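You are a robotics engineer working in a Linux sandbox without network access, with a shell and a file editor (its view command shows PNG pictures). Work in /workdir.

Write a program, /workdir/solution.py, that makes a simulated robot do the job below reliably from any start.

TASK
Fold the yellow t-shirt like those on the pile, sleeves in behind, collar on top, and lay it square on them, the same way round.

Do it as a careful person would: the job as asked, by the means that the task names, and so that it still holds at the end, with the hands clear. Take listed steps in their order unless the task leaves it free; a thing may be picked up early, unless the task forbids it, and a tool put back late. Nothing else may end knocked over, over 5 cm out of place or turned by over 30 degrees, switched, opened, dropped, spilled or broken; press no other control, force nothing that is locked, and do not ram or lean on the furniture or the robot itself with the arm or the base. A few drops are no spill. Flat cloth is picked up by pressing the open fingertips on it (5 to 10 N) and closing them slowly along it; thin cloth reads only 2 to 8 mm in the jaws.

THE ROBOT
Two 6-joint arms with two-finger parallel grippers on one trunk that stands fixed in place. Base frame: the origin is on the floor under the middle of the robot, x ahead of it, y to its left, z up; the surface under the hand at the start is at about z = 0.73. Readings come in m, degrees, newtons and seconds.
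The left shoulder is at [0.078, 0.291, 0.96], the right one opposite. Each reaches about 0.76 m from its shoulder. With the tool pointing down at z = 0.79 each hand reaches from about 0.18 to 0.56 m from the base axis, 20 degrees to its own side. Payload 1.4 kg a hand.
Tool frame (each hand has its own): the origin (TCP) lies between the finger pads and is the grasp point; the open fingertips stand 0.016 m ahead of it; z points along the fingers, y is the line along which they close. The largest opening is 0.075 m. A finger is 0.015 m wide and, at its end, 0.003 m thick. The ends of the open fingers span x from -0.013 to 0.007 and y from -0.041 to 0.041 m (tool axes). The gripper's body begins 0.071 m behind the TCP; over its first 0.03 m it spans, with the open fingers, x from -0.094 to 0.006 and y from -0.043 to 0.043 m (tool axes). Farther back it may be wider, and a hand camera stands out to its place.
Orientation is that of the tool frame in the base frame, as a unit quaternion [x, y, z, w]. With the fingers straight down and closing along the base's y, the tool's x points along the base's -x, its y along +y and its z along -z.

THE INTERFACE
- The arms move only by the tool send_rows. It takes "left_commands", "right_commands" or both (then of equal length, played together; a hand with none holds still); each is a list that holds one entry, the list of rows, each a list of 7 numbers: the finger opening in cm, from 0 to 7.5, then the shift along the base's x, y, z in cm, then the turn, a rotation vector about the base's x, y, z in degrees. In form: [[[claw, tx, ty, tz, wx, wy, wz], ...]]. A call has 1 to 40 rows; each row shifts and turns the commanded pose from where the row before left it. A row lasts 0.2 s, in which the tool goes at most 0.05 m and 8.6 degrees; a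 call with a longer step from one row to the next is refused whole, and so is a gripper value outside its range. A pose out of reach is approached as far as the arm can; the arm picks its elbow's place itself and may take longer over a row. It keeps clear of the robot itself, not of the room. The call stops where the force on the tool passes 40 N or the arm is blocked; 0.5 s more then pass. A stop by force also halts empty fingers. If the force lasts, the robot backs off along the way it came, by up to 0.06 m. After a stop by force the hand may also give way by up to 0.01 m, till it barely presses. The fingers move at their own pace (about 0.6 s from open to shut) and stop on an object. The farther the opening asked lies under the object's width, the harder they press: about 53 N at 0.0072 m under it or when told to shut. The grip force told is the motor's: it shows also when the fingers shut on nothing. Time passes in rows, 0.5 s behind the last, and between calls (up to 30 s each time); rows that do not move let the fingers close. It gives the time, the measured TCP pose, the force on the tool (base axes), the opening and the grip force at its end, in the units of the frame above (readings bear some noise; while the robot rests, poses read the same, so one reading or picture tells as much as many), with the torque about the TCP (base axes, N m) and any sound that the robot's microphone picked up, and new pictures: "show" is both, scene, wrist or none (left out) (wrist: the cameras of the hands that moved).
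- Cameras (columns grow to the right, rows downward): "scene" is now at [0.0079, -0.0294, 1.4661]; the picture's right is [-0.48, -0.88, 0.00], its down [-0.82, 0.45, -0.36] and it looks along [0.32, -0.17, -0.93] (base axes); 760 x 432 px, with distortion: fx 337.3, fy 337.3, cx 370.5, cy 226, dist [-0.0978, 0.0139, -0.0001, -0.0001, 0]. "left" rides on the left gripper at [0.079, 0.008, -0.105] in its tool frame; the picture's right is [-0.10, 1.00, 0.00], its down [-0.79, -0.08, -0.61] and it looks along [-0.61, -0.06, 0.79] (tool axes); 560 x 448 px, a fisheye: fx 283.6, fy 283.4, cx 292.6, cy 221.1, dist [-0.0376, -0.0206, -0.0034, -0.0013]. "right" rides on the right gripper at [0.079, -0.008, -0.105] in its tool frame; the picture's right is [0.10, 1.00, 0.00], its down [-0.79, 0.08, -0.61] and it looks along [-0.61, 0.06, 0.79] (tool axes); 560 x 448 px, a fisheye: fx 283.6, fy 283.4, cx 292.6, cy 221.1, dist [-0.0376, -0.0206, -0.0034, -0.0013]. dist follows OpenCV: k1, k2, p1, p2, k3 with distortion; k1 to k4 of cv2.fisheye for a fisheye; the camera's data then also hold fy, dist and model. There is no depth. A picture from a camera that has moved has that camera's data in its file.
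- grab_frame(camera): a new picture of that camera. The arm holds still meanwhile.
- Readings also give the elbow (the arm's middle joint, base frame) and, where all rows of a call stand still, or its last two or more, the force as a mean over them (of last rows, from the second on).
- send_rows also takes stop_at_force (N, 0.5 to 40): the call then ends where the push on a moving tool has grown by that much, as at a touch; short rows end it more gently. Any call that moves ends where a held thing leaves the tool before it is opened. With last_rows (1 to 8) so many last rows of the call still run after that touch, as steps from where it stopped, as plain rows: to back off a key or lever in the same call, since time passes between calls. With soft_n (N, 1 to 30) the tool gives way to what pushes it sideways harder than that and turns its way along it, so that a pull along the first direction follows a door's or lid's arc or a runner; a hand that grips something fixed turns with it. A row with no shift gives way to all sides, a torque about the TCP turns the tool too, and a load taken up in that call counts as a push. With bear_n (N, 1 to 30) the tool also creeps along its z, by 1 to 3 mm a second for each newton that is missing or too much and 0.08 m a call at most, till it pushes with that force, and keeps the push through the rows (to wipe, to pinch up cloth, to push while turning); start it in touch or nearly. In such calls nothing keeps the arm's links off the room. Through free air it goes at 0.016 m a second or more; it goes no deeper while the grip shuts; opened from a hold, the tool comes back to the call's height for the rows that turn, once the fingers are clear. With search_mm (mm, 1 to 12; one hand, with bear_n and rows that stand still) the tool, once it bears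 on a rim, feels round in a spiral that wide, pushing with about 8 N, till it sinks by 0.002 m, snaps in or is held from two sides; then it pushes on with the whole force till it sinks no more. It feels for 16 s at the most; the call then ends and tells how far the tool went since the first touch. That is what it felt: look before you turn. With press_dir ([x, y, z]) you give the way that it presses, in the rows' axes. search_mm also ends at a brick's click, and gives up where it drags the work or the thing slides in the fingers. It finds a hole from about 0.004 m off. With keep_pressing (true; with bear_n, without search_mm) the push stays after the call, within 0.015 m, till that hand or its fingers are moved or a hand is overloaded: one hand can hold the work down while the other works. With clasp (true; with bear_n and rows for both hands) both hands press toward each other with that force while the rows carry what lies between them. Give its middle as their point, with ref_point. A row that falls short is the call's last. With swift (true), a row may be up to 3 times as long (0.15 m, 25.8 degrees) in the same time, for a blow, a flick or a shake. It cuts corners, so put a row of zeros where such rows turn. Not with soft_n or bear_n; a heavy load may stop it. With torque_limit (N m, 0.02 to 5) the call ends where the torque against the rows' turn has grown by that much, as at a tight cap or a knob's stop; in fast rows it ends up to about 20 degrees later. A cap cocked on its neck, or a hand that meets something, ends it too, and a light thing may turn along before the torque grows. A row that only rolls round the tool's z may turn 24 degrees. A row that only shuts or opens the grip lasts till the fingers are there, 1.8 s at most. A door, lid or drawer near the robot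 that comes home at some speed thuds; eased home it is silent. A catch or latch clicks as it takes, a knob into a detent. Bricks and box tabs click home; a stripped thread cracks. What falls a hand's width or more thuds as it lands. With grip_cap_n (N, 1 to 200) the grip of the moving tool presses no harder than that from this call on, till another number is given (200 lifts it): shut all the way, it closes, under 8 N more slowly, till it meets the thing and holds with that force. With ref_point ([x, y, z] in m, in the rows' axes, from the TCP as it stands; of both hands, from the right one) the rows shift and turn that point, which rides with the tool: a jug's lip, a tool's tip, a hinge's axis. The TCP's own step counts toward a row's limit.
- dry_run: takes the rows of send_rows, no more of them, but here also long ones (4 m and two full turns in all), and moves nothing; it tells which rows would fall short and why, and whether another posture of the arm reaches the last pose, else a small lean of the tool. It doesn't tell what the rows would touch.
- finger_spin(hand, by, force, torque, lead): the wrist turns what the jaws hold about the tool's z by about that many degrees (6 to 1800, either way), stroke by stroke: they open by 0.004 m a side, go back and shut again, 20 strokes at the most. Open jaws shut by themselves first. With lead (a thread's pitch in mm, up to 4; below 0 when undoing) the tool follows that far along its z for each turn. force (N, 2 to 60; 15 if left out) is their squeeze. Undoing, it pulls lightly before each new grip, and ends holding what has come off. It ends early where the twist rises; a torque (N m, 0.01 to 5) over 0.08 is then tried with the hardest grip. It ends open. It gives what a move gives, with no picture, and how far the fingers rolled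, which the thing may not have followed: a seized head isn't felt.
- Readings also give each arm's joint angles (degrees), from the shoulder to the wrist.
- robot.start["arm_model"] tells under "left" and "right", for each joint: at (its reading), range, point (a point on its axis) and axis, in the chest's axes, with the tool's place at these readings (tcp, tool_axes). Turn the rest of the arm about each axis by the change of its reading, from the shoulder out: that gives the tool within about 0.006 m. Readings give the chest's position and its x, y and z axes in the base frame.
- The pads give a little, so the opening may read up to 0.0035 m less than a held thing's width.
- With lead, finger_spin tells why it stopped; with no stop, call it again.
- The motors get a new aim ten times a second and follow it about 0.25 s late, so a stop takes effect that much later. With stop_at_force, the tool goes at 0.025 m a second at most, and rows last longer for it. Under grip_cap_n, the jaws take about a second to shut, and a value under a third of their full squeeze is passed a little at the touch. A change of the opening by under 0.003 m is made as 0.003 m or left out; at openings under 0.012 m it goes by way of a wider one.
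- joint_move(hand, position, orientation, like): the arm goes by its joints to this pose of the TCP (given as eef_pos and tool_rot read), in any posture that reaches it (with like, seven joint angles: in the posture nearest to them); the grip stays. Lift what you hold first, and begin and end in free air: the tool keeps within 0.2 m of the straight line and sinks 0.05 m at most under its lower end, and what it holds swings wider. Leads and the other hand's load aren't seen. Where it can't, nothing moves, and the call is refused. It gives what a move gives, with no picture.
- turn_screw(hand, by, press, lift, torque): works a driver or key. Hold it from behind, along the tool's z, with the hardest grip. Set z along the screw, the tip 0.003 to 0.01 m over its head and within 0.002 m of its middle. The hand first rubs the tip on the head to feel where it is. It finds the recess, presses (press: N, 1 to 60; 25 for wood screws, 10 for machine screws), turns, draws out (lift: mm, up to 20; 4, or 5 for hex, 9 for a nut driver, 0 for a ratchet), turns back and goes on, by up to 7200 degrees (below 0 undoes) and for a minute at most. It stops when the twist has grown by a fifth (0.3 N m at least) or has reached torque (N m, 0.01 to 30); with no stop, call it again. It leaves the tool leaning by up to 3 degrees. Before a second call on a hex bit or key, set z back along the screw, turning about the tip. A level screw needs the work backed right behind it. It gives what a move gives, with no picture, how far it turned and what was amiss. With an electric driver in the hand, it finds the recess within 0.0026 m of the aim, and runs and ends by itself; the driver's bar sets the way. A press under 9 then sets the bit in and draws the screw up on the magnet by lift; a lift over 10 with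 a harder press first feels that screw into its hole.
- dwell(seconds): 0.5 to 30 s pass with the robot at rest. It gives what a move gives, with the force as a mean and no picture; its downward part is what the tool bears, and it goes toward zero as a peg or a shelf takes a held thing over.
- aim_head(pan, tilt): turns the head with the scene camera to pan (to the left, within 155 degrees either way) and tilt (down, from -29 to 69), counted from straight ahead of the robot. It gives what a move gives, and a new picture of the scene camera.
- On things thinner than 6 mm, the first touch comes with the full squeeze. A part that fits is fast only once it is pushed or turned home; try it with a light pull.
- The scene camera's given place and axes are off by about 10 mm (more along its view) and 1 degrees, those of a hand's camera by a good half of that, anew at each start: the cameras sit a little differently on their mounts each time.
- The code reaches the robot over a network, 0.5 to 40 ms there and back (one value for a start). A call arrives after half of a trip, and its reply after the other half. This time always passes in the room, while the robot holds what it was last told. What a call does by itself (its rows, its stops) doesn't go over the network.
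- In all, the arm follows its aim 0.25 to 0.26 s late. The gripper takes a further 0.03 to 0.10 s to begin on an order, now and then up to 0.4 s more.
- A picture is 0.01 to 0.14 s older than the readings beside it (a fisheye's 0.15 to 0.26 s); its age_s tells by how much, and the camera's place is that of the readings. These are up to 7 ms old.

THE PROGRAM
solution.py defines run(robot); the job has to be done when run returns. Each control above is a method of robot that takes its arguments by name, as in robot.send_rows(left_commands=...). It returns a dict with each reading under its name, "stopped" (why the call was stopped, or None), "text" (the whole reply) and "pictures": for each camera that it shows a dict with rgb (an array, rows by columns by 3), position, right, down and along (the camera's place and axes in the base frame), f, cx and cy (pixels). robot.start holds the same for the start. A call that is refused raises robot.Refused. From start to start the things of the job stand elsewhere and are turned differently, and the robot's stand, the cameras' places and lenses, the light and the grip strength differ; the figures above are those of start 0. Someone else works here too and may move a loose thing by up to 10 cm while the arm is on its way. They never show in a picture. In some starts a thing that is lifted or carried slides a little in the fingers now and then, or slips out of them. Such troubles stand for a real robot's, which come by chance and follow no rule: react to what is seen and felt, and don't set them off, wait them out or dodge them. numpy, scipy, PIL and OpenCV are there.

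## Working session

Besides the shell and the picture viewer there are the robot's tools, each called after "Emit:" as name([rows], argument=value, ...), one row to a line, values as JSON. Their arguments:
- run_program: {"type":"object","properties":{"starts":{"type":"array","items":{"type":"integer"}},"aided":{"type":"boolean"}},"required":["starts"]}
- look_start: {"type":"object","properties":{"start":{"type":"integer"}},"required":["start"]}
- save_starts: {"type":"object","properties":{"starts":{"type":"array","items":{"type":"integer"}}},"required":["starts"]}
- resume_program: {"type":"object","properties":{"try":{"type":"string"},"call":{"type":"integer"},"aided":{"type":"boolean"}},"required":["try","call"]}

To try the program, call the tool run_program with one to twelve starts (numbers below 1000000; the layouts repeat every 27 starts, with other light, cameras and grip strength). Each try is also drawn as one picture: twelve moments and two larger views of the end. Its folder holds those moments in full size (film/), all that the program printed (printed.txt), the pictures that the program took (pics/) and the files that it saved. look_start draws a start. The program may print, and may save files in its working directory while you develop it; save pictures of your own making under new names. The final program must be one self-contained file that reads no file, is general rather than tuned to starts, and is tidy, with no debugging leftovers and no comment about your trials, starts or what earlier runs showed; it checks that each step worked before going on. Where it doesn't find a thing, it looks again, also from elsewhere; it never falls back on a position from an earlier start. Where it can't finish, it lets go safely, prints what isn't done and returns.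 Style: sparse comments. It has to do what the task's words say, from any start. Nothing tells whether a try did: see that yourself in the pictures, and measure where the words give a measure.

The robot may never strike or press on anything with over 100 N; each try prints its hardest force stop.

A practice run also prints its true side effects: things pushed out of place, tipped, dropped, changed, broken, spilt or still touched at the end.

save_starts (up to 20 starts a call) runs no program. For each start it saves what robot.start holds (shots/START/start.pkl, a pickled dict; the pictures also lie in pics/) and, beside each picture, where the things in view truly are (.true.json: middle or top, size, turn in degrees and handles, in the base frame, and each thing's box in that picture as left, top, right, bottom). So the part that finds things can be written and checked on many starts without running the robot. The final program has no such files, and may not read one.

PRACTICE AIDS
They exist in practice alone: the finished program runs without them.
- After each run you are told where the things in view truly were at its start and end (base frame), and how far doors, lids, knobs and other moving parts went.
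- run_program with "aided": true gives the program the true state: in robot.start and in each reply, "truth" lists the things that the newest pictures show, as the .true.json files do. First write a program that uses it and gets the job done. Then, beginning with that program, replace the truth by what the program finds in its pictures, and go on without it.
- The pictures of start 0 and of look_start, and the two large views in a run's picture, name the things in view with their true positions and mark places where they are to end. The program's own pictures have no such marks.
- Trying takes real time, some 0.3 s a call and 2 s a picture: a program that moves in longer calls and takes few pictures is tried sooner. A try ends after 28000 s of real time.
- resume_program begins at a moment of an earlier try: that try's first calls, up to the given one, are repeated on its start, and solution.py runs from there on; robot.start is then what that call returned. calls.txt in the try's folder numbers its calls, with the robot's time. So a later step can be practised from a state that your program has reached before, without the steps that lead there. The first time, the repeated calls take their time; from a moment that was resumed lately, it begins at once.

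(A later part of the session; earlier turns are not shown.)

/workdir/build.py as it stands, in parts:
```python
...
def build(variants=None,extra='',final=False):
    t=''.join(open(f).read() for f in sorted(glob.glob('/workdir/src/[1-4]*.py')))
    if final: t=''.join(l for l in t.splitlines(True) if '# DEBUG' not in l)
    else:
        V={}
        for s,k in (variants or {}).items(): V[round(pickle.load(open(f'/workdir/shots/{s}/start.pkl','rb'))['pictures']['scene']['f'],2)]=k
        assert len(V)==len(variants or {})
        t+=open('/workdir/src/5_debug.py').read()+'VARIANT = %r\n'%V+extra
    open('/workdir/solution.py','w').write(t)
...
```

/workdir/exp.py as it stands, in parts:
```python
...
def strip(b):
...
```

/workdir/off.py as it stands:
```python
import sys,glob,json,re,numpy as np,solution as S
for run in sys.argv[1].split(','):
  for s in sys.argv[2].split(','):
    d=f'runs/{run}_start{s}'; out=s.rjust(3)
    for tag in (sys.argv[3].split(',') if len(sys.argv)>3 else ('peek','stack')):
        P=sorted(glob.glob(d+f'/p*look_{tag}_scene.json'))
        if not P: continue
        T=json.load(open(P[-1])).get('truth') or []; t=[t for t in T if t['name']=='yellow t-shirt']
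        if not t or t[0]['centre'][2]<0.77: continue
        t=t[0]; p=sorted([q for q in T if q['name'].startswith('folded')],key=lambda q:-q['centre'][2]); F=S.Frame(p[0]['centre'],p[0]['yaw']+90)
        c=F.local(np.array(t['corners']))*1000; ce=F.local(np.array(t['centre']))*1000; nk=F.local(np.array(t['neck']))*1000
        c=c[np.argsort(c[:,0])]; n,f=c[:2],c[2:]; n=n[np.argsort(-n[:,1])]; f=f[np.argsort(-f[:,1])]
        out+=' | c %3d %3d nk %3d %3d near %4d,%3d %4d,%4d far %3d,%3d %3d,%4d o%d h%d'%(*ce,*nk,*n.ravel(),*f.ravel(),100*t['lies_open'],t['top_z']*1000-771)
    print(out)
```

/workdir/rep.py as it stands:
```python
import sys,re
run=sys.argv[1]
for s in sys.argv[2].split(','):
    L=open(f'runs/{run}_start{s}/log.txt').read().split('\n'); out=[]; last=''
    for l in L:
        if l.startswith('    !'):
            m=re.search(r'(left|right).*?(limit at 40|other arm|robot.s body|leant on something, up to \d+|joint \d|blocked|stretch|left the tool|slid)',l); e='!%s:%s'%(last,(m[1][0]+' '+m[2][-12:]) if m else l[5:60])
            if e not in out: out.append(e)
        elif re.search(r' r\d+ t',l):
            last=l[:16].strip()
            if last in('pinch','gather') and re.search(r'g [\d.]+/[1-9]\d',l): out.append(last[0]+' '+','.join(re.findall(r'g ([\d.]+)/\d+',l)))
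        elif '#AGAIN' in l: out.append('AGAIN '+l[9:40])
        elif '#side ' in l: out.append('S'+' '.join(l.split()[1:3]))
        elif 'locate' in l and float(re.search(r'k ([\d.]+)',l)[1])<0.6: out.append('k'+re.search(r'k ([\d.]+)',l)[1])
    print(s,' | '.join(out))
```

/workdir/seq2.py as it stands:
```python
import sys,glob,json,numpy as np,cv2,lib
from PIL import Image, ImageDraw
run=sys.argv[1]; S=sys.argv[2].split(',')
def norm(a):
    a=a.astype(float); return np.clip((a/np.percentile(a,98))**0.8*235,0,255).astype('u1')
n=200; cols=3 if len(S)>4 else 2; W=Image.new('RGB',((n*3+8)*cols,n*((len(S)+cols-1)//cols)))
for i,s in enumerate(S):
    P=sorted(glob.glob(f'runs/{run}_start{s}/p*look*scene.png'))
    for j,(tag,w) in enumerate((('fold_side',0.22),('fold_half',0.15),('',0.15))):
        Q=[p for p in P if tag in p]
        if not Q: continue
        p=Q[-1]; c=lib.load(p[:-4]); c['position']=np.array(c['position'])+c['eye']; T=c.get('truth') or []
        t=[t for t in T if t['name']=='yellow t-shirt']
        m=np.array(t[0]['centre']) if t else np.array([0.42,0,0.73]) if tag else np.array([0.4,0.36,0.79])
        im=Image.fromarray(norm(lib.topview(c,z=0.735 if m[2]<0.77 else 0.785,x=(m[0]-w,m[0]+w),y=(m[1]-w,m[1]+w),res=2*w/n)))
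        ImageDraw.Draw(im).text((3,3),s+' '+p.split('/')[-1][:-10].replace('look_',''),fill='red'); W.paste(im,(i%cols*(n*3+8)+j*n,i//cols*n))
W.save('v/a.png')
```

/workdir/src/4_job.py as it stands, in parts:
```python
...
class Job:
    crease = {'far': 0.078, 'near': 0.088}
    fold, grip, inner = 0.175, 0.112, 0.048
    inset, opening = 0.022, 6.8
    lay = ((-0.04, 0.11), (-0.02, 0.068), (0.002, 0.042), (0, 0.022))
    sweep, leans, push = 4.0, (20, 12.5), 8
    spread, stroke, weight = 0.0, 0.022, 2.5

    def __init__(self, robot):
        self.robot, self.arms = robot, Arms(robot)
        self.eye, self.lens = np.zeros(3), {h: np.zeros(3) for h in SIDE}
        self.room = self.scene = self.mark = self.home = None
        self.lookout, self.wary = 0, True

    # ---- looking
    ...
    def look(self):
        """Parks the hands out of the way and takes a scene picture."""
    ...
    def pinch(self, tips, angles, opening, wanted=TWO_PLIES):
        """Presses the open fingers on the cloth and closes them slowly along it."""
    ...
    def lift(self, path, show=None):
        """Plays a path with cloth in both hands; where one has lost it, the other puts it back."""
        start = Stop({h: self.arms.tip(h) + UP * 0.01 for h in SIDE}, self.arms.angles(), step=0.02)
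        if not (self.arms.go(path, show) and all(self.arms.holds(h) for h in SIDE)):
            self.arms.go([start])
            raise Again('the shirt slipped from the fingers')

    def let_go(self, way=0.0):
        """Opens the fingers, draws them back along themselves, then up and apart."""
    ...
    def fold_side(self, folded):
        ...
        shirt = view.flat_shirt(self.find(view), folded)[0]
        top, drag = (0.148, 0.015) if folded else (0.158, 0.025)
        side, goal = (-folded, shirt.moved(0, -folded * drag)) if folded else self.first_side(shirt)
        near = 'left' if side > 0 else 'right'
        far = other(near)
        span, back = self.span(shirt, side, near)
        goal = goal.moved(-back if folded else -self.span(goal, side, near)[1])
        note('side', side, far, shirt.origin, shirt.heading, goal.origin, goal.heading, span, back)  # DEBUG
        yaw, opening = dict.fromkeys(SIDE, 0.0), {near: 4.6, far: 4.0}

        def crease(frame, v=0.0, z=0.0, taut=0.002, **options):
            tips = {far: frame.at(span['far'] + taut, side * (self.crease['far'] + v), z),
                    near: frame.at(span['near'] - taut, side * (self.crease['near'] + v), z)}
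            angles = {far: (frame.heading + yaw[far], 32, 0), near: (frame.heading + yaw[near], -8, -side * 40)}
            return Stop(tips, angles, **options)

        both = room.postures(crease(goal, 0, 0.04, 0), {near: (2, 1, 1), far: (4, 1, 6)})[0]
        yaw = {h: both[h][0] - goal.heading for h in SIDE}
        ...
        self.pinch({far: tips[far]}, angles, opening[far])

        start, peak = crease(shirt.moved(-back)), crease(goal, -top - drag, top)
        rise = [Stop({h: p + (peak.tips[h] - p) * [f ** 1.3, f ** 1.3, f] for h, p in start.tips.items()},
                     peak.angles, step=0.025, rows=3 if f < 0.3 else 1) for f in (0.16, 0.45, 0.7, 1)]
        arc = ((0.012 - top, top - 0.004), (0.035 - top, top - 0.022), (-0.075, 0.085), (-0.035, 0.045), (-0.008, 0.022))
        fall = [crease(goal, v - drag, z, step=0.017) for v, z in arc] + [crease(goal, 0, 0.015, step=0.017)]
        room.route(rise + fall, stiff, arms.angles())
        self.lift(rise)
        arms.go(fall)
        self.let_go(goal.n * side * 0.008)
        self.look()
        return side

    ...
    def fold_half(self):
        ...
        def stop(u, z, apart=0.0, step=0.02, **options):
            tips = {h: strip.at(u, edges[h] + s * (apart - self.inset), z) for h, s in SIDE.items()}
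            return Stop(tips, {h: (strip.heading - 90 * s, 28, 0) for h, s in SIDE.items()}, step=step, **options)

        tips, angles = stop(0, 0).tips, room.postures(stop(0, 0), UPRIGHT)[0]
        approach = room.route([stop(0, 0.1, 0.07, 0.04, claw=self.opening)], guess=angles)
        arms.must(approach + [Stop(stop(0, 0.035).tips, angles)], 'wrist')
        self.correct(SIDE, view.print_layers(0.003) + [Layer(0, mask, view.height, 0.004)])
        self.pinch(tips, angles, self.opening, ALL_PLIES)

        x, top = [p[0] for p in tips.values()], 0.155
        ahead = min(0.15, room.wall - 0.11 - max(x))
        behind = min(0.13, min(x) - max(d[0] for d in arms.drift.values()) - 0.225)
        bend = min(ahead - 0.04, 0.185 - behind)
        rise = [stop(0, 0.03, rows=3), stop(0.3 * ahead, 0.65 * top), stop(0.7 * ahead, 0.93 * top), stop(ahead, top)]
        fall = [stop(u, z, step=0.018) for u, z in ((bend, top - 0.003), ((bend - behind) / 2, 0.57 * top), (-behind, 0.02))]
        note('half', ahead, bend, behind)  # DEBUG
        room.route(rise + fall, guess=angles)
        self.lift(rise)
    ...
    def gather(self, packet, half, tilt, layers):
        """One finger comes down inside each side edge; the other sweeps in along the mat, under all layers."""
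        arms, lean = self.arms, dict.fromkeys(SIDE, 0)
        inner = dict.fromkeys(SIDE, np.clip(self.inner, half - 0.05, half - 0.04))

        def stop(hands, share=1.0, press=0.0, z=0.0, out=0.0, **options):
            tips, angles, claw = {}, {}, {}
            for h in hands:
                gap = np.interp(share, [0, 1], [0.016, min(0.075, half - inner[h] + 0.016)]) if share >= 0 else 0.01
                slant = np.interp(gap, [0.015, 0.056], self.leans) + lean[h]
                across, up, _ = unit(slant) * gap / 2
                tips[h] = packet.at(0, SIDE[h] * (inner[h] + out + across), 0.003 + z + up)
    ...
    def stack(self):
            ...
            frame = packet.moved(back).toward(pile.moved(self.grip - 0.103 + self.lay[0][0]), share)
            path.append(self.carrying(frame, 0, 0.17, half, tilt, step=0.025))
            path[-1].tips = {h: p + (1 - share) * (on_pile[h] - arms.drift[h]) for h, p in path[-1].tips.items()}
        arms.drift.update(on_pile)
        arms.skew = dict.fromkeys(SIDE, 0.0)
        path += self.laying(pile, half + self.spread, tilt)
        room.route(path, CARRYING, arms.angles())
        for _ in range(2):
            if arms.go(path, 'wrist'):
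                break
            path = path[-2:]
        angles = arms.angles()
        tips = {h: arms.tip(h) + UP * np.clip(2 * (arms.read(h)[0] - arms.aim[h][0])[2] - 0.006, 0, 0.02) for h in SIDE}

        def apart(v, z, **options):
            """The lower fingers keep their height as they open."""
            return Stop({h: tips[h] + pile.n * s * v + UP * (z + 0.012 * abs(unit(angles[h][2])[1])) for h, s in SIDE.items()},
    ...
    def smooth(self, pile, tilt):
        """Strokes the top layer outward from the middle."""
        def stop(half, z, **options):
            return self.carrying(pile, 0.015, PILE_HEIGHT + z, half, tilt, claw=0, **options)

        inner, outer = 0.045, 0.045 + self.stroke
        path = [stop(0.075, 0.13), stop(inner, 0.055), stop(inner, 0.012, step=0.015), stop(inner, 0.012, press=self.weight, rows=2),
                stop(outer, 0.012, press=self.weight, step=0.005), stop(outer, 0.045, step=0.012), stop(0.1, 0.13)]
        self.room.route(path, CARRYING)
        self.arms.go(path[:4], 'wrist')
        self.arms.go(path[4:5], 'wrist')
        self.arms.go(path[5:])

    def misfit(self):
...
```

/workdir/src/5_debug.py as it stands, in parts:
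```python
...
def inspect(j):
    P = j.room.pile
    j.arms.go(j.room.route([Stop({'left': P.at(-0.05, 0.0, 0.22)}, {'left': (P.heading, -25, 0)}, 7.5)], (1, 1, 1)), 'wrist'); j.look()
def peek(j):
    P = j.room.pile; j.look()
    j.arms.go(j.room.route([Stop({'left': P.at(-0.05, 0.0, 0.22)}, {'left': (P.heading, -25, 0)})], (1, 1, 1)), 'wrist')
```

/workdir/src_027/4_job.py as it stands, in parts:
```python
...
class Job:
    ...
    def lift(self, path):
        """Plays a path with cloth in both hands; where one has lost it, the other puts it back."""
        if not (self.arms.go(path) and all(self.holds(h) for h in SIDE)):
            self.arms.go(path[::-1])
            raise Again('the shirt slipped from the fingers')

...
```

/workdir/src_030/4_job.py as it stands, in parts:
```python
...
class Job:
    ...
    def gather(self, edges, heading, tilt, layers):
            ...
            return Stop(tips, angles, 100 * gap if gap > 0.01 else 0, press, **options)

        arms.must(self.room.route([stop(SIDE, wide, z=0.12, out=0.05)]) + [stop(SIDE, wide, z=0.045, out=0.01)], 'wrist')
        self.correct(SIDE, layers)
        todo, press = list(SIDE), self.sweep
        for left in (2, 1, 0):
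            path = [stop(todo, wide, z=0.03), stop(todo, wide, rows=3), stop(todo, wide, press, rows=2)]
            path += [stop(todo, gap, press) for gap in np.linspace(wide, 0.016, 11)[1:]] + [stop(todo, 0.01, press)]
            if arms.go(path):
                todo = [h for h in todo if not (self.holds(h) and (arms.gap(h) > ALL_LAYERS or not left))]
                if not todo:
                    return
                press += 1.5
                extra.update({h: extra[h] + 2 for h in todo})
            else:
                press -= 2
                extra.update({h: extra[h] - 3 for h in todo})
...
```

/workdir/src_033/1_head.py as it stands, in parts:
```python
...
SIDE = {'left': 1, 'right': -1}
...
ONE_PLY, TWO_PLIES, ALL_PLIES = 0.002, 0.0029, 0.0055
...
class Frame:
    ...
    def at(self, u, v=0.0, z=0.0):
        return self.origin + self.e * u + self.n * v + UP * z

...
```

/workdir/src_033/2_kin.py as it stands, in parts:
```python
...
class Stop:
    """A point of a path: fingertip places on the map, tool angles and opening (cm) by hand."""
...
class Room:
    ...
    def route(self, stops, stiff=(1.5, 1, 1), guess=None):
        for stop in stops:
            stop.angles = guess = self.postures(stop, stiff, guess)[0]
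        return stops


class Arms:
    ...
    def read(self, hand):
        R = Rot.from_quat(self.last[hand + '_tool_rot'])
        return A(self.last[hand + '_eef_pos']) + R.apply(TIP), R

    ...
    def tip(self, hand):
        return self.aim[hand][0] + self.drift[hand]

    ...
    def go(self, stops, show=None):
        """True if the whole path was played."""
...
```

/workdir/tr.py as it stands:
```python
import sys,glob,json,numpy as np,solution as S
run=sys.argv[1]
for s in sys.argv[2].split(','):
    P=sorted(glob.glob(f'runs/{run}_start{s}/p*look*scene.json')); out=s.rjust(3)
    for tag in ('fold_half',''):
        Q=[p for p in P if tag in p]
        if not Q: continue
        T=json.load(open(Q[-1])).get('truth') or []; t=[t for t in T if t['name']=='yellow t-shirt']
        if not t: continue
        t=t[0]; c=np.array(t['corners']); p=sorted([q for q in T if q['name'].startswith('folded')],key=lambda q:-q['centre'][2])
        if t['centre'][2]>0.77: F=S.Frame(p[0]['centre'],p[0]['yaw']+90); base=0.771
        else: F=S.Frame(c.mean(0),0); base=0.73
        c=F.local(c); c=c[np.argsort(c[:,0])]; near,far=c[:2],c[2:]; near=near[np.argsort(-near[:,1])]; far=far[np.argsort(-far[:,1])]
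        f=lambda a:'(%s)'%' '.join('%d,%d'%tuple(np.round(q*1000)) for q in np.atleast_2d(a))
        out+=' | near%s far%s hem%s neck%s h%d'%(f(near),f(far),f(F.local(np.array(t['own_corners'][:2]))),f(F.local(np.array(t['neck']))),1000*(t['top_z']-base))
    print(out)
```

```bash
cd /workdir && cp -r src src_034 && python3 - <<'E'
p='src/4_job.py'; s=open(p).read()
s=s.replace("""    crease = {'far': 0.078, 'near': 0.088}
""","""    crease = ((0.07, 0.083), (0.076, 0.089))
""")
s=s.replace("spread, stroke, weight = 0.0, 0.022, 2.5","spread, stroke, weight, deepest = 0.008, 0.018, 2.5, 0.05")
s=s.replace("side * (self.crease['far'] + v)","side * (wide[0] + v)").replace("side * (self.crease['near'] + v)","side * (wide[1] + v)")
s=s.replace("""        yaw, opening = dict.fromkeys(SIDE, 0.0), {near: 4.6, far: 4.0}
""","""        yaw, opening, wide = dict.fromkeys(SIDE, 0.0), {near: 4.6, far: 4.0}, self.crease[abs(folded)]
""")
s=s.replace("np.clip(self.inner, half - 0.05, half - 0.04)","np.clip(self.inner, half - self.deepest, half - 0.04)")
s=s.replace("""        self.pinch(tips, angles, self.opening, ALL_PLIES)
""","""        self.pinch(tips, angles, self.opening, ALL_PLIES)
        snap(self)  # DEBUG
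""")
s=s.replace("""        self.lift(rise)
        arms.go(fall)
        self.let_go(-strip.e * 0.008)""","""        self.lift(rise)
        snap(self)  # DEBUG
        arms.go(fall)
        self.let_go(-strip.e * 0.008)""")
s=s.replace("""        self.arms.go(path[:4], 'wrist')
        self.arms.go(path[4:5], 'wrist')
        self.arms.go(path[5:])
""","""        self.arms.go(path)
""")
s=s.replace("""            if arms.go(path, 'wrist'):""","""            if arms.go(path):""")
open(p,'w').write(s)
p='src/5_debug.py'; s=open(p).read()
s=s.replace("""    P = j.room.pile; j.look()
    j.arms.go(j.room.route([Stop({'left': P.at(-0.05, 0.0, 0.22)}, {'left': (P.heading, -25, 0)})], (1, 1, 1)), 'wrist')
""","""    j.look()
def snap(j):
    a = j.arms; ask = dict(a.asked); lack = dict(a.lack); rows = a.rows
    a.rows = lambda stops: {h: [[a.claw[h], 0, 0, 0, 0, 0, 0]] for h in SIDE}
    a.go([Stop({h: a.tip(h) for h in SIDE})], 'both'); del a.rows
""")
s=s.replace("P.at(-0.05, 0.0, 0.22)","P.at(-0.02, 0.0, 0.22)")
open(p,'w').write(s)
E
cat > b2.py <<'E'
from build import build
D=dict(inner=.04,deepest=.06)
O=dict(opening=5.2)
build({2:{**D},4:{**D,**O},16:{**O},18:{**D},20:{**D,**O},23:{},12:{**D,**O},0:{**D},9:{**O},19:{**D,**O},7:{**D},13:{**O}})
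E
python3 b2.py && python3 fake.py 14 3 | tail -3
```

```text
  #packet [0.326,0.01,0.73] 1.055 [[0.093,-0.093],[0.091,-0.093],[0.096,-0.096],[0.098,-0.098],[0.101,-0.097]] 0.217
  #pile print 0.000 0.000
  #top [-0.041,-0.011] 4.210
```

Emit:
run_program(starts=[2,4,16,18,20,23,12,0,9,19,7,13], aided=true)

```text
start 2: the program ran to its end; ended at 176 s after 58 calls; force stops 0; side effects: none; picture: runs/035_start2/film.png
truly, at the start (base frame, m): yellow t-shirt middle [0.426, 0.018, 0.732], its own corners (two of the hem, then the upper outer ends) [[0.195, 0.125, 0.732], [0.255, -0.17, 0.732], [0.57, -0.188, 0.733], [0.479, 0.263, 0.733]], the middle of its top edge [0.602, 0.053, 0.732], 100% lying open; checked towel middle [0.306, -0.391, 0.752], its own corners [[0.275, -0.285, 0.731], [0.234, -0.354, 0.731], [0.371, -0.509, 0.731], [0.386, -0.335, 0.737]], 22% lying open; folded yellow t-shirt middle [0.348, 0.448, 0.76], turned -83.0 degrees; folded yellow t-shirt middle [0.342, 0.455, 0.74], turned -86.0 degrees
truly, at the end (base frame, m): yellow t-shirt middle [0.343, 0.43, 0.784], its own corners (two of the hem, then the upper outer ends) [[0.414, 0.48, 0.772], [0.42, 0.394, 0.775], [0.367, 0.398, 0.787], [0.384, 0.428, 0.782]], the middle of its top edge [0.448, 0.44, 0.772], 29% lying open; checked towel middle [0.306, -0.391, 0.752], its own corners [[0.275, -0.285, 0.731], [0.234, -0.354, 0.731], [0.371, -0.509, 0.731], [0.386, -0.335, 0.737]], 22% lying open; folded yellow t-shirt middle [0.355, 0.43, 0.76], turned -83.0 degrees; folded yellow t-shirt middle [0.348, 0.435, 0.74], turned -85.0 degrees; teal tray middle [0.572, -0.41, 0.742], turned -90.0 degrees
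truly, parts that move: door lever turns from 0 (shut) to 40 (open) degrees: -0 at the start, -0 to -0 on the way, -0 at the end

start 4: the program ran to its end; ended at 145 s after 50 calls; force stops 0; side effects: none; picture: runs/035_start4/film.png
truly, at the start (base frame, m): yellow t-shirt middle [0.401, -0.084, 0.732], its own corners (two of the hem, then the upper outer ends) [[0.202, 0.074, 0.732], [0.19, -0.227, 0.732], [0.493, -0.318, 0.733], [0.51, 0.142, 0.733]], the middle of its top edge [0.581, -0.091, 0.732], 100% lying open; folded yellow t-shirt middle [0.351, 0.29, 0.76], turned -82.0 degrees; folded yellow t-shirt middle [0.344, 0.297, 0.74], turned -85.0 degrees; checked towel middle [0.256, -0.541, 0.752], its own corners [[0.225, -0.435, 0.731], [0.184, -0.504, 0.731], [0.321, -0.659, 0.731], [0.336, -0.485, 0.737]], 22% lying open; teal tray middle [0.522, -0.56, 0.742], turned -90.0 degrees
truly, at the end (base frame, m): yellow t-shirt middle [0.335, 0.297, 0.785], its own corners (two of the hem, then the upper outer ends) [[0.392, 0.351, 0.776], [0.378, 0.207, 0.776], [0.386, 0.262, 0.773], [0.407, 0.309, 0.776]], the middle of its top edge [0.447, 0.305, 0.772], 33% lying open; folded yellow t-shirt middle [0.351, 0.29, 0.76], turned -82.0 degrees; folded yellow t-shirt middle [0.344, 0.297, 0.74], turned -85.0 degrees; checked towel middle [0.256, -0.541, 0.752], its own corners [[0.225, -0.435, 0.731], [0.184, -0.504, 0.731], [0.321, -0.659, 0.731], [0.336, -0.485, 0.737]], 22% lying open
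truly, parts that move: second window handle turns from 0 (shut) to 90 (open) degrees: 0 at the start, 0 to 0 on the way, 0 at the end

start 16: the program ran to its end; ended at 148 s after 50 calls; force stops 0; side effects: none; picture: runs/035_start16/film.png
truly, at the start (base frame, m): yellow t-shirt middle [0.466, -0.034, 0.732], its own corners (two of the hem, then the upper outer ends) [[0.271, 0.129, 0.732], [0.251, -0.171, 0.732], [0.551, -0.271, 0.733], [0.582, 0.188, 0.733]], the middle of its top edge [0.646, -0.047, 0.732], 100% lying open; folded yellow t-shirt middle [0.321, 0.321, 0.76], turned -82.0 degrees; folded yellow t-shirt middle [0.314, 0.328, 0.74], turned -85.0 degrees; checked towel middle [0.306, -0.491, 0.752], its own corners [[0.275, -0.385, 0.731], [0.234, -0.454, 0.731], [0.371, -0.609, 0.731], [0.386, -0.435, 0.737]], 22% lying open
truly, at the end (base frame, m): yellow t-shirt middle [0.316, 0.324, 0.784], its own corners (two of the hem, then the upper outer ends) [[0.384, 0.386, 0.775], [0.389, 0.294, 0.776], [0.389, 0.34, 0.772], [0.318, 0.385, 0.792]], the middle of its top edge [0.415, 0.349, 0.772], 29% lying open; folded yellow t-shirt middle [0.321, 0.321, 0.76], turned -82.0 degrees; folded yellow t-shirt middle [0.314, 0.328, 0.74], turned -85.0 degrees; checked towel middle [0.306, -0.491, 0.752], its own corners [[0.275, -0.385, 0.731], [0.234, -0.454, 0.731], [0.371, -0.609, 0.731], [0.386, -0.435, 0.737]], 22% lying open

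start 18: the program ran to its end; ended at 155 s after 51 calls; force stops 0; side effects: none; picture: runs/035_start18/film.png
truly, at the start (base frame, m): yellow t-shirt middle [0.462, -0.008, 0.732], its own corners (two of the hem, then the upper outer ends) [[0.252, 0.137, 0.732], [0.261, -0.164, 0.732], [0.569, -0.235, 0.733], [0.556, 0.225, 0.733]], the middle of its top edge [0.642, -0.003, 0.732], 100% lying open; folded yellow t-shirt middle [0.346, 0.38, 0.76], turned -74.0 degrees; folded yellow t-shirt middle [0.339, 0.387, 0.74], turned -77.0 degrees; checked towel middle [0.307, -0.441, 0.752], its own corners [[0.275, -0.335, 0.731], [0.234, -0.404, 0.731], [0.371, -0.558, 0.731], [0.386, -0.385, 0.737]], 22% lying open
truly, at the end (base frame, m): yellow t-shirt middle [0.341, 0.373, 0.784], its own corners (two of the hem, then the upper outer ends) [[0.394, 0.435, 0.777], [0.417, 0.352, 0.775], [0.383, 0.416, 0.784], [0.381, 0.359, 0.778]], the middle of its top edge [0.446, 0.39, 0.772], 29% lying open; folded yellow t-shirt middle [0.347, 0.38, 0.76], turned -74.0 degrees; checked towel middle [0.307, -0.441, 0.752], its own corners [[0.275, -0.335, 0.731], [0.234, -0.404, 0.731], [0.371, -0.558, 0.731], [0.386, -0.385, 0.737]], 22% lying open; folded yellow t-shirt middle [0.339, 0.387, 0.74], turned -77.0 degrees; teal tray middle [0.572, -0.46, 0.742], turned -90.0 degrees
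truly, parts that move: second window handle turns from 0 (shut) to 90 (open) degrees: 0 at the start, 0 to 0 on the way, 0 at the end

start 20: the program ran to its end; ended at 149 s after 50 calls; force stops 0; side effects: none; picture: runs/035_start20/film.png
truly, at the start (base frame, m): yellow t-shirt middle [0.406, -0.05, 0.732], its own corners (two of the hem, then the upper outer ends) [[0.213, 0.116, 0.732], [0.19, -0.184, 0.732], [0.489, -0.287, 0.733], [0.524, 0.172, 0.733]], the middle of its top edge [0.585, -0.063, 0.732], 100% lying open; folded yellow t-shirt middle [0.316, 0.335, 0.76], turned -79.0 degrees; folded yellow t-shirt middle [0.309, 0.341, 0.74], turned -81.0 degrees; checked towel middle [0.256, -0.491, 0.752], its own corners [[0.225, -0.385, 0.731], [0.184, -0.454, 0.731], [0.321, -0.609, 0.731], [0.336, -0.435, 0.737]], 22% lying open
truly, at the end (base frame, m): yellow t-shirt middle [0.314, 0.332, 0.784], its own corners (two of the hem, then the upper outer ends) [[0.366, 0.399, 0.782], [0.397, 0.322, 0.778], [0.372, 0.355, 0.775], [0.341, 0.347, 0.791]], the middle of its top edge [0.412, 0.331, 0.772], 29% lying open; folded yellow t-shirt middle [0.317, 0.334, 0.76], turned -79.0 degrees; folded yellow t-shirt middle [0.31, 0.341, 0.74], turned -81.0 degrees; checked towel middle [0.256, -0.491, 0.752], its own corners [[0.225, -0.385, 0.731], [0.184, -0.454, 0.731], [0.321, -0.609, 0.731], [0.336, -0.435, 0.737]], 22% lying open; teal tray middle [0.522, -0.51, 0.742], turned -90.0 degrees
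truly, parts that move: second window handle turns from 0 (shut) to 90 (open) degrees: 0 at the start, 0 to 0 on the way, 0 at the end

start 23: the program ran to its end; ended at 141 s after 50 calls; force stops 0; side effects: none; picture: runs/035_start23/film.png
truly, at the start (base frame, m): yellow t-shirt middle [0.424, -0.065, 0.732], its own corners (two of the hem, then the upper outer ends) [[0.209, 0.071, 0.732], [0.23, -0.23, 0.732], [0.541, -0.287, 0.733], [0.508, 0.172, 0.733]], the middle of its top edge [0.603, -0.052, 0.732], 100% lying open; checked towel middle [0.256, -0.491, 0.752], its own corners [[0.225, -0.385, 0.731], [0.184, -0.454, 0.731], [0.321, -0.609, 0.731], [0.336, -0.435, 0.737]], 22% lying open; folded yellow t-shirt middle [0.396, 0.335, 0.76], turned -92.0 degrees; folded yellow t-shirt middle [0.39, 0.339, 0.74], turned -95.0 degrees; teal tray middle [0.522, -0.51, 0.742], turned -90.0 degrees
truly, at the end (base frame, m): yellow t-shirt middle [0.387, 0.334, 0.782], its own corners (two of the hem, then the upper outer ends) [[0.43, 0.425, 0.768], [0.438, 0.295, 0.781], [0.455, 0.351, 0.775], [0.449, 0.319, 0.772]], the middle of its top edge [0.499, 0.327, 0.772], 34% lying open; folded yellow t-shirt middle [0.396, 0.333, 0.76], turned -93.0 degrees; folded yellow t-shirt middle [0.39, 0.338, 0.74], turned -95.0 degrees; checked towel middle [0.256, -0.491, 0.752], its own corners [[0.225, -0.385, 0.731], [0.184, -0.454, 0.731], [0.321, -0.609, 0.731], [0.336, -0.435, 0.737]], 22% lying open; teal tray middle [0.522, -0.51, 0.742], turned -90.0 degrees
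truly, parts that move: second window handle turns from 0 (shut) to 90 (open) degrees: 0 at the start, 0 to 0 on the way, 0 at the end

start 12: the program ran to its end; ended at 185 s after 58 calls; force stops 0; side effects: none; picture: runs/035_start12/film.png
truly, at the start (base frame, m): yellow t-shirt middle [0.406, 0.053, 0.732], its own corners (two of the hem, then the upper outer ends) [[0.195, 0.195, 0.732], [0.208, -0.106, 0.732], [0.517, -0.173, 0.733], [0.497, 0.287, 0.733]], the middle of its top edge [0.586, 0.061, 0.732], 100% lying open; checked towel middle [0.256, -0.341, 0.752], its own corners [[0.225, -0.235, 0.731], [0.184, -0.304, 0.731], [0.321, -0.459, 0.731], [0.336, -0.285, 0.737]], 22% lying open; folded yellow t-shirt middle [0.414, 0.509, 0.76], turned -110.0 degrees; folded yellow t-shirt middle [0.406, 0.515, 0.74], turned -113.0 degrees
truly, at the end (base frame, m): yellow t-shirt middle [0.39, 0.465, 0.786], its own corners (two of the hem, then the upper outer ends) [[0.479, 0.492, 0.776], [0.437, 0.41, 0.783], [0.426, 0.443, 0.791], [0.411, 0.422, 0.793]], the middle of its top edge [0.477, 0.429, 0.778], 27% lying open; checked towel middle [0.256, -0.341, 0.752], its own corners [[0.225, -0.235, 0.731], [0.184, -0.304, 0.731], [0.321, -0.459, 0.731], [0.336, -0.285, 0.737]], 22% lying open; folded yellow t-shirt middle [0.4, 0.471, 0.76], turned -106.0 degrees; folded yellow t-shirt middle [0.392, 0.474, 0.74], turned -108.0 degrees; teal tray middle [0.522, -0.36, 0.742], turned -90.0 degrees
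truly, parts that move: second window handle turns from 0 (shut) to 90 (open) degrees: 0 at the start, 0 to 0 on the way, 0 at the end

start 0: the program ran to its end; ended at 194 s after 62 calls; force stops 0; side effects: none; picture: runs/035_start0/film.png
truly, at the start (base frame, m): yellow t-shirt middle [0.416, -0.025, 0.732], its own corners (two of the hem, then the upper outer ends) [[0.218, 0.134, 0.732], [0.204, -0.167, 0.732], [0.507, -0.26, 0.733], [0.527, 0.2, 0.733]], the middle of its top edge [0.596, -0.033, 0.732], 100% lying open; checked towel middle [0.256, -0.441, 0.752], its own corners [[0.225, -0.335, 0.731], [0.184, -0.404, 0.731], [0.321, -0.559, 0.731], [0.336, -0.385, 0.737]], 22% lying open; folded yellow t-shirt middle [0.483, 0.358, 0.76], turned -74.0 degrees; folded yellow t-shirt middle [0.475, 0.364, 0.74], turned -77.0 degrees; teal tray middle [0.522, -0.46, 0.742], turned -90.0 degrees
truly, at the end (base frame, m): yellow t-shirt middle [0.491, 0.328, 0.785], its own corners (two of the hem, then the upper outer ends) [[0.533, 0.381, 0.781], [0.539, 0.316, 0.781], [0.552, 0.367, 0.774], [0.535, 0.354, 0.79]], the middle of its top edge [0.599, 0.359, 0.771], 30% lying open; checked towel middle [0.256, -0.441, 0.752], its own corners [[0.225, -0.335, 0.731], [0.184, -0.404, 0.731], [0.321, -0.559, 0.731], [0.336, -0.385, 0.737]], 22% lying open; folded yellow t-shirt middle [0.501, 0.341, 0.76], turned -73.0 degrees; folded yellow t-shirt middle [0.497, 0.332, 0.74], turned -80.0 degrees; teal tray middle [0.522, -0.46, 0.742], turned -90.0 degrees
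truly, parts that move: second window handle turns from 0 (shut) to 90 (open) degrees: 0 at the start, 0 to 0 on the way, 0 at the end

start 9: the program ran to its end; ended at 148 s after 50 calls; force stops 0; side effects: none; picture: runs/035_start9/film.png
truly, at the start (base frame, m): yellow t-shirt middle [0.455, -0.098, 0.732], its own corners (two of the hem, then the upper outer ends) [[0.229, 0.019, 0.732], [0.275, -0.279, 0.732], [0.59, -0.31, 0.733], [0.519, 0.145, 0.733]], the middle of its top edge [0.633, -0.071, 0.732], 100% lying open; folded yellow t-shirt middle [0.529, 0.25, 0.76], turned -74.0 degrees; folded yellow t-shirt middle [0.521, 0.256, 0.74], turned -77.0 degrees; checked towel middle [0.306, -0.541, 0.752], its own corners [[0.275, -0.435, 0.731], [0.234, -0.504, 0.731], [0.371, -0.659, 0.731], [0.386, -0.485, 0.737]], 22% lying open
truly, at the end (base frame, m): yellow t-shirt middle [0.518, 0.239, 0.783], its own corners (two of the hem, then the upper outer ends) [[0.56, 0.306, 0.778], [0.589, 0.195, 0.775], [0.578, 0.27, 0.773], [0.564, 0.243, 0.776]], the middle of its top edge [0.62, 0.268, 0.773], 32% lying open; folded yellow t-shirt middle [0.529, 0.249, 0.76], turned -74.0 degrees; folded yellow t-shirt middle [0.521, 0.256, 0.74], turned -77.0 degrees; checked towel middle [0.306, -0.541, 0.752], its own corners [[0.275, -0.435, 0.731], [0.234, -0.504, 0.731], [0.371, -0.659, 0.731], [0.386, -0.485, 0.737]], 22% lying open
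truly, parts that move: door lever turns from 0 (shut) to 40 (open) degrees: -0 at the start, -0 to -0 on the way, -0 at the end; second window handle turns from 0 (shut) to 90 (open) degrees: 0 at the start, 0 to 0 on the way, 0 at the end

start 19: the program ran to its end; ended at 163 s after 58 calls; force stops 1, the hardest at 40 N; side effects: none; picture: runs/035_start19/film.png
truly, at the start (base frame, m): yellow t-shirt middle [0.409, 0.01, 0.732], its own corners (two of the hem, then the upper outer ends) [[0.198, 0.152, 0.732], [0.21, -0.149, 0.732], [0.519, -0.216, 0.733], [0.501, 0.244, 0.733]], the middle of its top edge [0.589, 0.017, 0.732], 100% lying open; checked towel middle [0.256, -0.441, 0.752], its own corners [[0.225, -0.335, 0.731], [0.184, -0.404, 0.731], [0.321, -0.559, 0.731], [0.336, -0.385, 0.737]], 22% lying open; folded yellow t-shirt middle [0.468, 0.353, 0.76], turned -84.0 degrees; folded yellow t-shirt middle [0.462, 0.359, 0.74], turned -86.0 degrees
truly, at the end (base frame, m): yellow t-shirt middle [0.443, 0.322, 0.787], its own corners (two of the hem, then the upper outer ends) [[0.522, 0.393, 0.795], [0.465, 0.227, 0.769], [0.449, 0.276, 0.776], [0.447, 0.311, 0.776]], the middle of its top edge [0.556, 0.306, 0.772], 29% lying open; folded yellow t-shirt middle [0.468, 0.328, 0.76], turned -91.0 degrees; checked towel middle [0.256, -0.441, 0.752], its own corners [[0.225, -0.335, 0.731], [0.184, -0.404, 0.731], [0.321, -0.559, 0.731], [0.336, -0.385, 0.737]], 22% lying open; folded yellow t-shirt middle [0.462, 0.332, 0.74], turned -94.0 degrees; teal tray middle [0.522, -0.46, 0.742], turned -90.0 degrees
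truly, parts that move: second window handle turns from 0 (shut) to 90 (open) degrees: 0 at the start, 0 to 0 on the way, 0 at the end

start 7: the program ran to its end; ended at 150 s after 50 calls; force stops 0; side effects: none; picture: runs/035_start7/film.png
truly, at the start (base frame, m): yellow t-shirt middle [0.492, -0.072, 0.732], its own corners (two of the hem, then the upper outer ends) [[0.271, 0.054, 0.732], [0.306, -0.245, 0.732], [0.619, -0.289, 0.733], [0.565, 0.169, 0.733]], the middle of its top edge [0.671, -0.051, 0.732], 100% lying open; checked towel middle [0.356, -0.492, 0.752], its own corners [[0.325, -0.385, 0.731], [0.284, -0.454, 0.731], [0.421, -0.609, 0.731], [0.436, -0.435, 0.737]], 22% lying open; folded yellow t-shirt middle [0.512, 0.317, 0.76], turned -104.0 degrees; folded yellow t-shirt middle [0.505, 0.323, 0.74], turned -107.0 degrees
truly, at the end (base frame, m): yellow t-shirt middle [0.504, 0.313, 0.784], its own corners (two of the hem, then the upper outer ends) [[0.574, 0.342, 0.78], [0.542, 0.242, 0.776], [0.566, 0.317, 0.778], [0.531, 0.309, 0.785]], the middle of its top edge [0.603, 0.274, 0.772], 30% lying open; checked towel middle [0.356, -0.492, 0.752], its own corners [[0.325, -0.385, 0.731], [0.284, -0.454, 0.731], [0.421, -0.609, 0.731], [0.436, -0.435, 0.737]], 22% lying open; folded yellow t-shirt middle [0.512, 0.316, 0.76], turned -104.0 degrees; folded yellow t-shirt middle [0.505, 0.322, 0.74], turned -107.0 degrees
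truly, parts that move: door lever turns from 0 (shut) to 40 (open) degrees: -0 at the start, -0 to -0 on the way, -0 at the end

start 13: the program ran to its end; ended at 155 s after 54 calls; force stops 0; side effects: none; picture: runs/035_start13/film.png
truly, at the start (base frame, m): yellow t-shirt middle [0.381, -0.046, 0.732], its own corners (two of the hem, then the upper outer ends) [[0.178, 0.107, 0.732], [0.174, -0.194, 0.733], [0.479, -0.278, 0.733], [0.485, 0.183, 0.733]], the middle of its top edge [0.561, -0.048, 0.732], 100% lying open; checked towel middle [0.306, -0.441, 0.752], its own corners [[0.275, -0.335, 0.731], [0.234, -0.404, 0.731], [0.371, -0.559, 0.731], [0.386, -0.385, 0.737]], 22% lying open; folded yellow t-shirt middle [0.394, 0.434, 0.76], turned -121.0 degrees; folded yellow t-shirt middle [0.385, 0.444, 0.74], turned -124.0 degrees; teal tray middle [0.572, -0.46, 0.742], turned -90.0 degrees
truly, at the end (base frame, m): yellow t-shirt middle [0.382, 0.43, 0.783], its own corners (two of the hem, then the upper outer ends) [[0.456, 0.435, 0.779], [0.423, 0.372, 0.777], [0.436, 0.427, 0.789], [0.446, 0.426, 0.795]], the middle of its top edge [0.461, 0.353, 0.772], 31% lying open; folded yellow t-shirt middle [0.394, 0.433, 0.76], turned -121.0 degrees; checked towel middle [0.306, -0.441, 0.752], its own corners [[0.275, -0.335, 0.731], [0.234, -0.404, 0.731], [0.371, -0.559, 0.731], [0.386, -0.385, 0.737]], 22% lying open; folded yellow t-shirt middle [0.385, 0.443, 0.74], turned -124.0 degrees; teal tray middle [0.572, -0.46, 0.742], turned -90.0 degrees
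truly, parts that move: second window handle turns from 0 (shut) to 90 (open) degrees: 0 at the start, 0 to 0 on the way, 0 at the end
```

```bash
cd /workdir && S=2,4,16,18,20,23,12,0,9,19,7,13 && python3 rep.py 035 $S; python3 off.py 035 $S; python3 tr.py 035 $S | cut -d'|' -f1,2; python3 fl.py 035 $S | cut -d'|' -f1,3; python3 seq2.py 035 $S
```

```text
2 S-1 left | p 2.9 | S1 right | p 3.9 | p 7.2,7.0 | g 7.5,8.4
4 S1 right | p 2.8 | p 3.1 | S-1 left | p 2.8 | p 2.8 | p 7.4,6.5 | g 8.7,6.8
16 S1 right | p 2.7 | p 3.7 | S-1 left | p 3.6 | p 3.2 | p 7.3,7.3 | g 7.8,7.5
18 S1 right | p 4.2 | p 3.7 | S-1 left | p 3.2 | p 7.0,6.7 | g 8.5,7.0
20 S1 right | p 4.1 | S-1 left | p 3.4 | p 6.8,7.1 | g 6.8,8.5
23 S1 right | p 4.4 | p 3.7 | S-1 left | p 3.7 | p 3.5 | p 7.5,6.8 | g 6.8,7.3
12 S-1 left | S1 right | p 3.5 | p 7.4,7.7 | g 7.0,8.6
0 S1 right | p 4.0 | S-1 left | p 4.6 | p 7.3,6.7 | g 6.9,7.9
9 S1 right | p 4.2 | S-1 left | p 3.8 | p 6.8,7.2 | g 8.4,6.8
19 S-1 left | S1 right | p 2.4 | p 3.7 | p 6.1,7.3 | !gather:l limit at 40 | g 8.0,7.5
7 S1 right | p 3.8 | S-1 left | p 3.8 | p 6.9,6.9 | g 7.5,7.0
13 S1 right | p 3.6 | S-1 left | p 2.0 | p 3.6 | p 2.9 | p 7.0,7.4 | g 7.6,7.4
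  2 | c -11   0 nk  90   2 near  -90, 88  -92, -74 far  71, 91  91, -80 o27 h46 | c -11  -1 nk  92  -6 near  -92, 87  -96, -74 far  78, 86  87, -92 o28 h38
  4 | c -13   9 nk  96   0 near  -82,110 -104, -68 far  71,112  63,-106 o32 h49 | c -14   9 nk  97   1 near  -85,110 -105, -67 far  74,111  69,-110 o33 h43
 16 | c  -4   5 nk  96  18 near  -93, 77  -88, -73 far  73,100  87, -94 o28 h42 | c  -4   3 nk  96  14 near  -93, 77  -88, -73 far  75, 97  87, -98 o28 h40
 18 | c  -6  -2 nk  98  -9 near  -88, 82  -90, -83 far  81, 83  91, -85 o28 h44 | c  -7  -5 nk  97 -17 near  -85, 82  -91, -83 far  84, 77  86,-102 o28 h40
 20 | c  -1   1 nk  92  -9 near  -94, 74  -81, -77 far  68, 99  84, -95 o28 h39 | c  -3  -1 nk  92 -21 near  -95, 73  -84, -78 far  75, 92  80,-105 o28 h36
 23 | c  -8   2 nk  94   8 near -114, 68  -82, -87 far  62,107 110, -75 o32 h41 | c  -9   0 nk 103   0 near -113, 68  -86, -87 far  69,100 109, -84 o34 h36
 12 | c  -8 -10 nk  81 -14 near  -77, 76  -99, -79 far  96, 49  83, -88 o26 h42 | c  -8 -11 nk  84 -22 near  -79, 75 -101, -79 far 101, 46  76,-100 o27 h39
  0 | c -13  -8 nk  91  -1 near  -88, 75 -107, -71 far  68, 80  84, -97 o28 h50 | c -13 -10 nk  98 -12 near  -89, 75 -109, -70 far  85, 72  86, -96 o30 h39
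  9 | c -14  -6 nk  90  -8 near -101, 71  -90, -97 far  67, 94  76,-103 o31 h41 | c -13  -6 nk  92  -6 near -103, 70  -91, -99 far  70, 95  84,-102 o32 h40
 19 | c -22  -4 nk  82  -3 near  -91, 77 -119, -56 far  80, 66  88, -79 o27 h51 | c -24  -6 nk  88 -20 near  -95, 77 -116, -61 far  83, 58  78, -95 o28 h46
  7 | c  -6  -4 nk  97 -12 near  -90, 72  -83, -88 far  80, 79  90, -89 o28 h48 | c  -7  -4 nk  98 -18 near  -91, 73  -85, -88 far  82, 76  91, -94 o30 h43
 13 | c  -9  -7 nk  95 -27 near  -93, 72  -97, -87 far  76, 77  87,-103 o30 h42 | c  -8  -8 nk  98 -34 near  -93, 72  -98, -87 far  79, 80  87,-109 o31 h40
  2 | near(-95,66 -79,-93) far(68,100 107,-74) hem(67,51 72,-50) neck(98,10) h39 
  4 | near(-92,89 -84,-88) far(85,113 91,-115) hem(54,62 66,-26) neck(109,0) h40 
 16 | near(-91,73 -86,-78) far(84,102 94,-96) hem(73,57 68,-30) neck(102,17) h34 
 18 | near(-100,68 -76,-90) far(68,100 107,-76) hem(48,54 62,-28) neck(100,10) h38 
 20 | near(-91,71 -85,-76) far(80,100 97,-96) hem(64,55 80,-30) neck(104,-14) h37 
 23 | near(-107,77 -88,-78) far(94,101 101,-99) hem(31,84 43,-34) neck(113,6) h39 
 12 | near(-98,72 -90,-87) far(86,92 102,-77) hem(54,76 64,-45) neck(101,8) h38 
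  0 | near(-98,64 -98,-78) far(87,96 109,-83) hem(51,35 33,-21) neck(109,12) h38 
  9 | near(-94,78 -91,-84) far(88,102 95,-97) hem(54,57 55,-70) neck(107,-1) h38 
 19 | near(-98,77 -94,-75) far(99,81 94,-83) hem(51,94 57,-25) neck(105,-1) h36 
  7 | near(-100,74 -87,-79) far(91,87 96,-81) hem(44,45 49,-56) neck(102,-8) h41 
 13 | near(-94,79 -92,-75) far(91,92 94,-95) hem(49,47 62,-21) neck(103,-12) h38 
  2 -1 n028 f350 | hem L  -7,  35 R  -3, -30 slv L 284, -17 R 281, -38 h30 w 170 154 nk 373 2
  4  1 n055 f336 | hem L  -3,  34 R   7, -13 slv L 280, -26 R 320,  21 h32 w 166 184 nk 373 0
 16  1 n028 f339 | hem L  -7,  26 R   2, -15 slv L 276,  53 R 293,  11 h32 w 162 146 nk 373 -2
 18  1 n028 f343 | hem L  -7,  40 R   5, -19 slv L 278, -32 R 287,  27 h25 w 166 160 nk 371 -4
 20  1 n056 f341 | hem L  -4,  26 R  -1, -16 slv L 277,  34 R 298,  -9 h32 w 166 160 nk 371 -5
 23  1 n048 f338 | hem L -10,  34 R  22, -12 slv L 294, -54 R 314,  35 h24 w 158 162 nk 374 5
 12 -1 n051 f339 | hem L  -4,  32 R   2, -18 slv L 293, -37 R 303, -21 h25 w 166 166 nk 374 -2
  0  1 n060 f344 | hem L  -1,  10 R   7,   1 slv L 301,  10 R 298,  13 h25 w 148 170 nk 376 0
  9  1 n028 f334 | hem L  -3,  26 R   2, -27 slv L 295, -21 R 299,  25 h29 w 166 166 nk 368 -9
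 19 -1 n055 f344 | hem L  -9,  49 R  -3, -27 slv L 276, -14 R 275,  -4 h29 w 168 154 nk 371 6
  7  1 n028 f349 | hem L  -2,  25 R   3, -18 slv L 280,  -8 R 291, -17 h30 w 158 138 nk 367 -20
 13  1 n051 f350 | hem L  -2,  14 R  -1,  -9 slv L 304,  25 R 289,  20 h27 w 156 156 nk 374 -5
```

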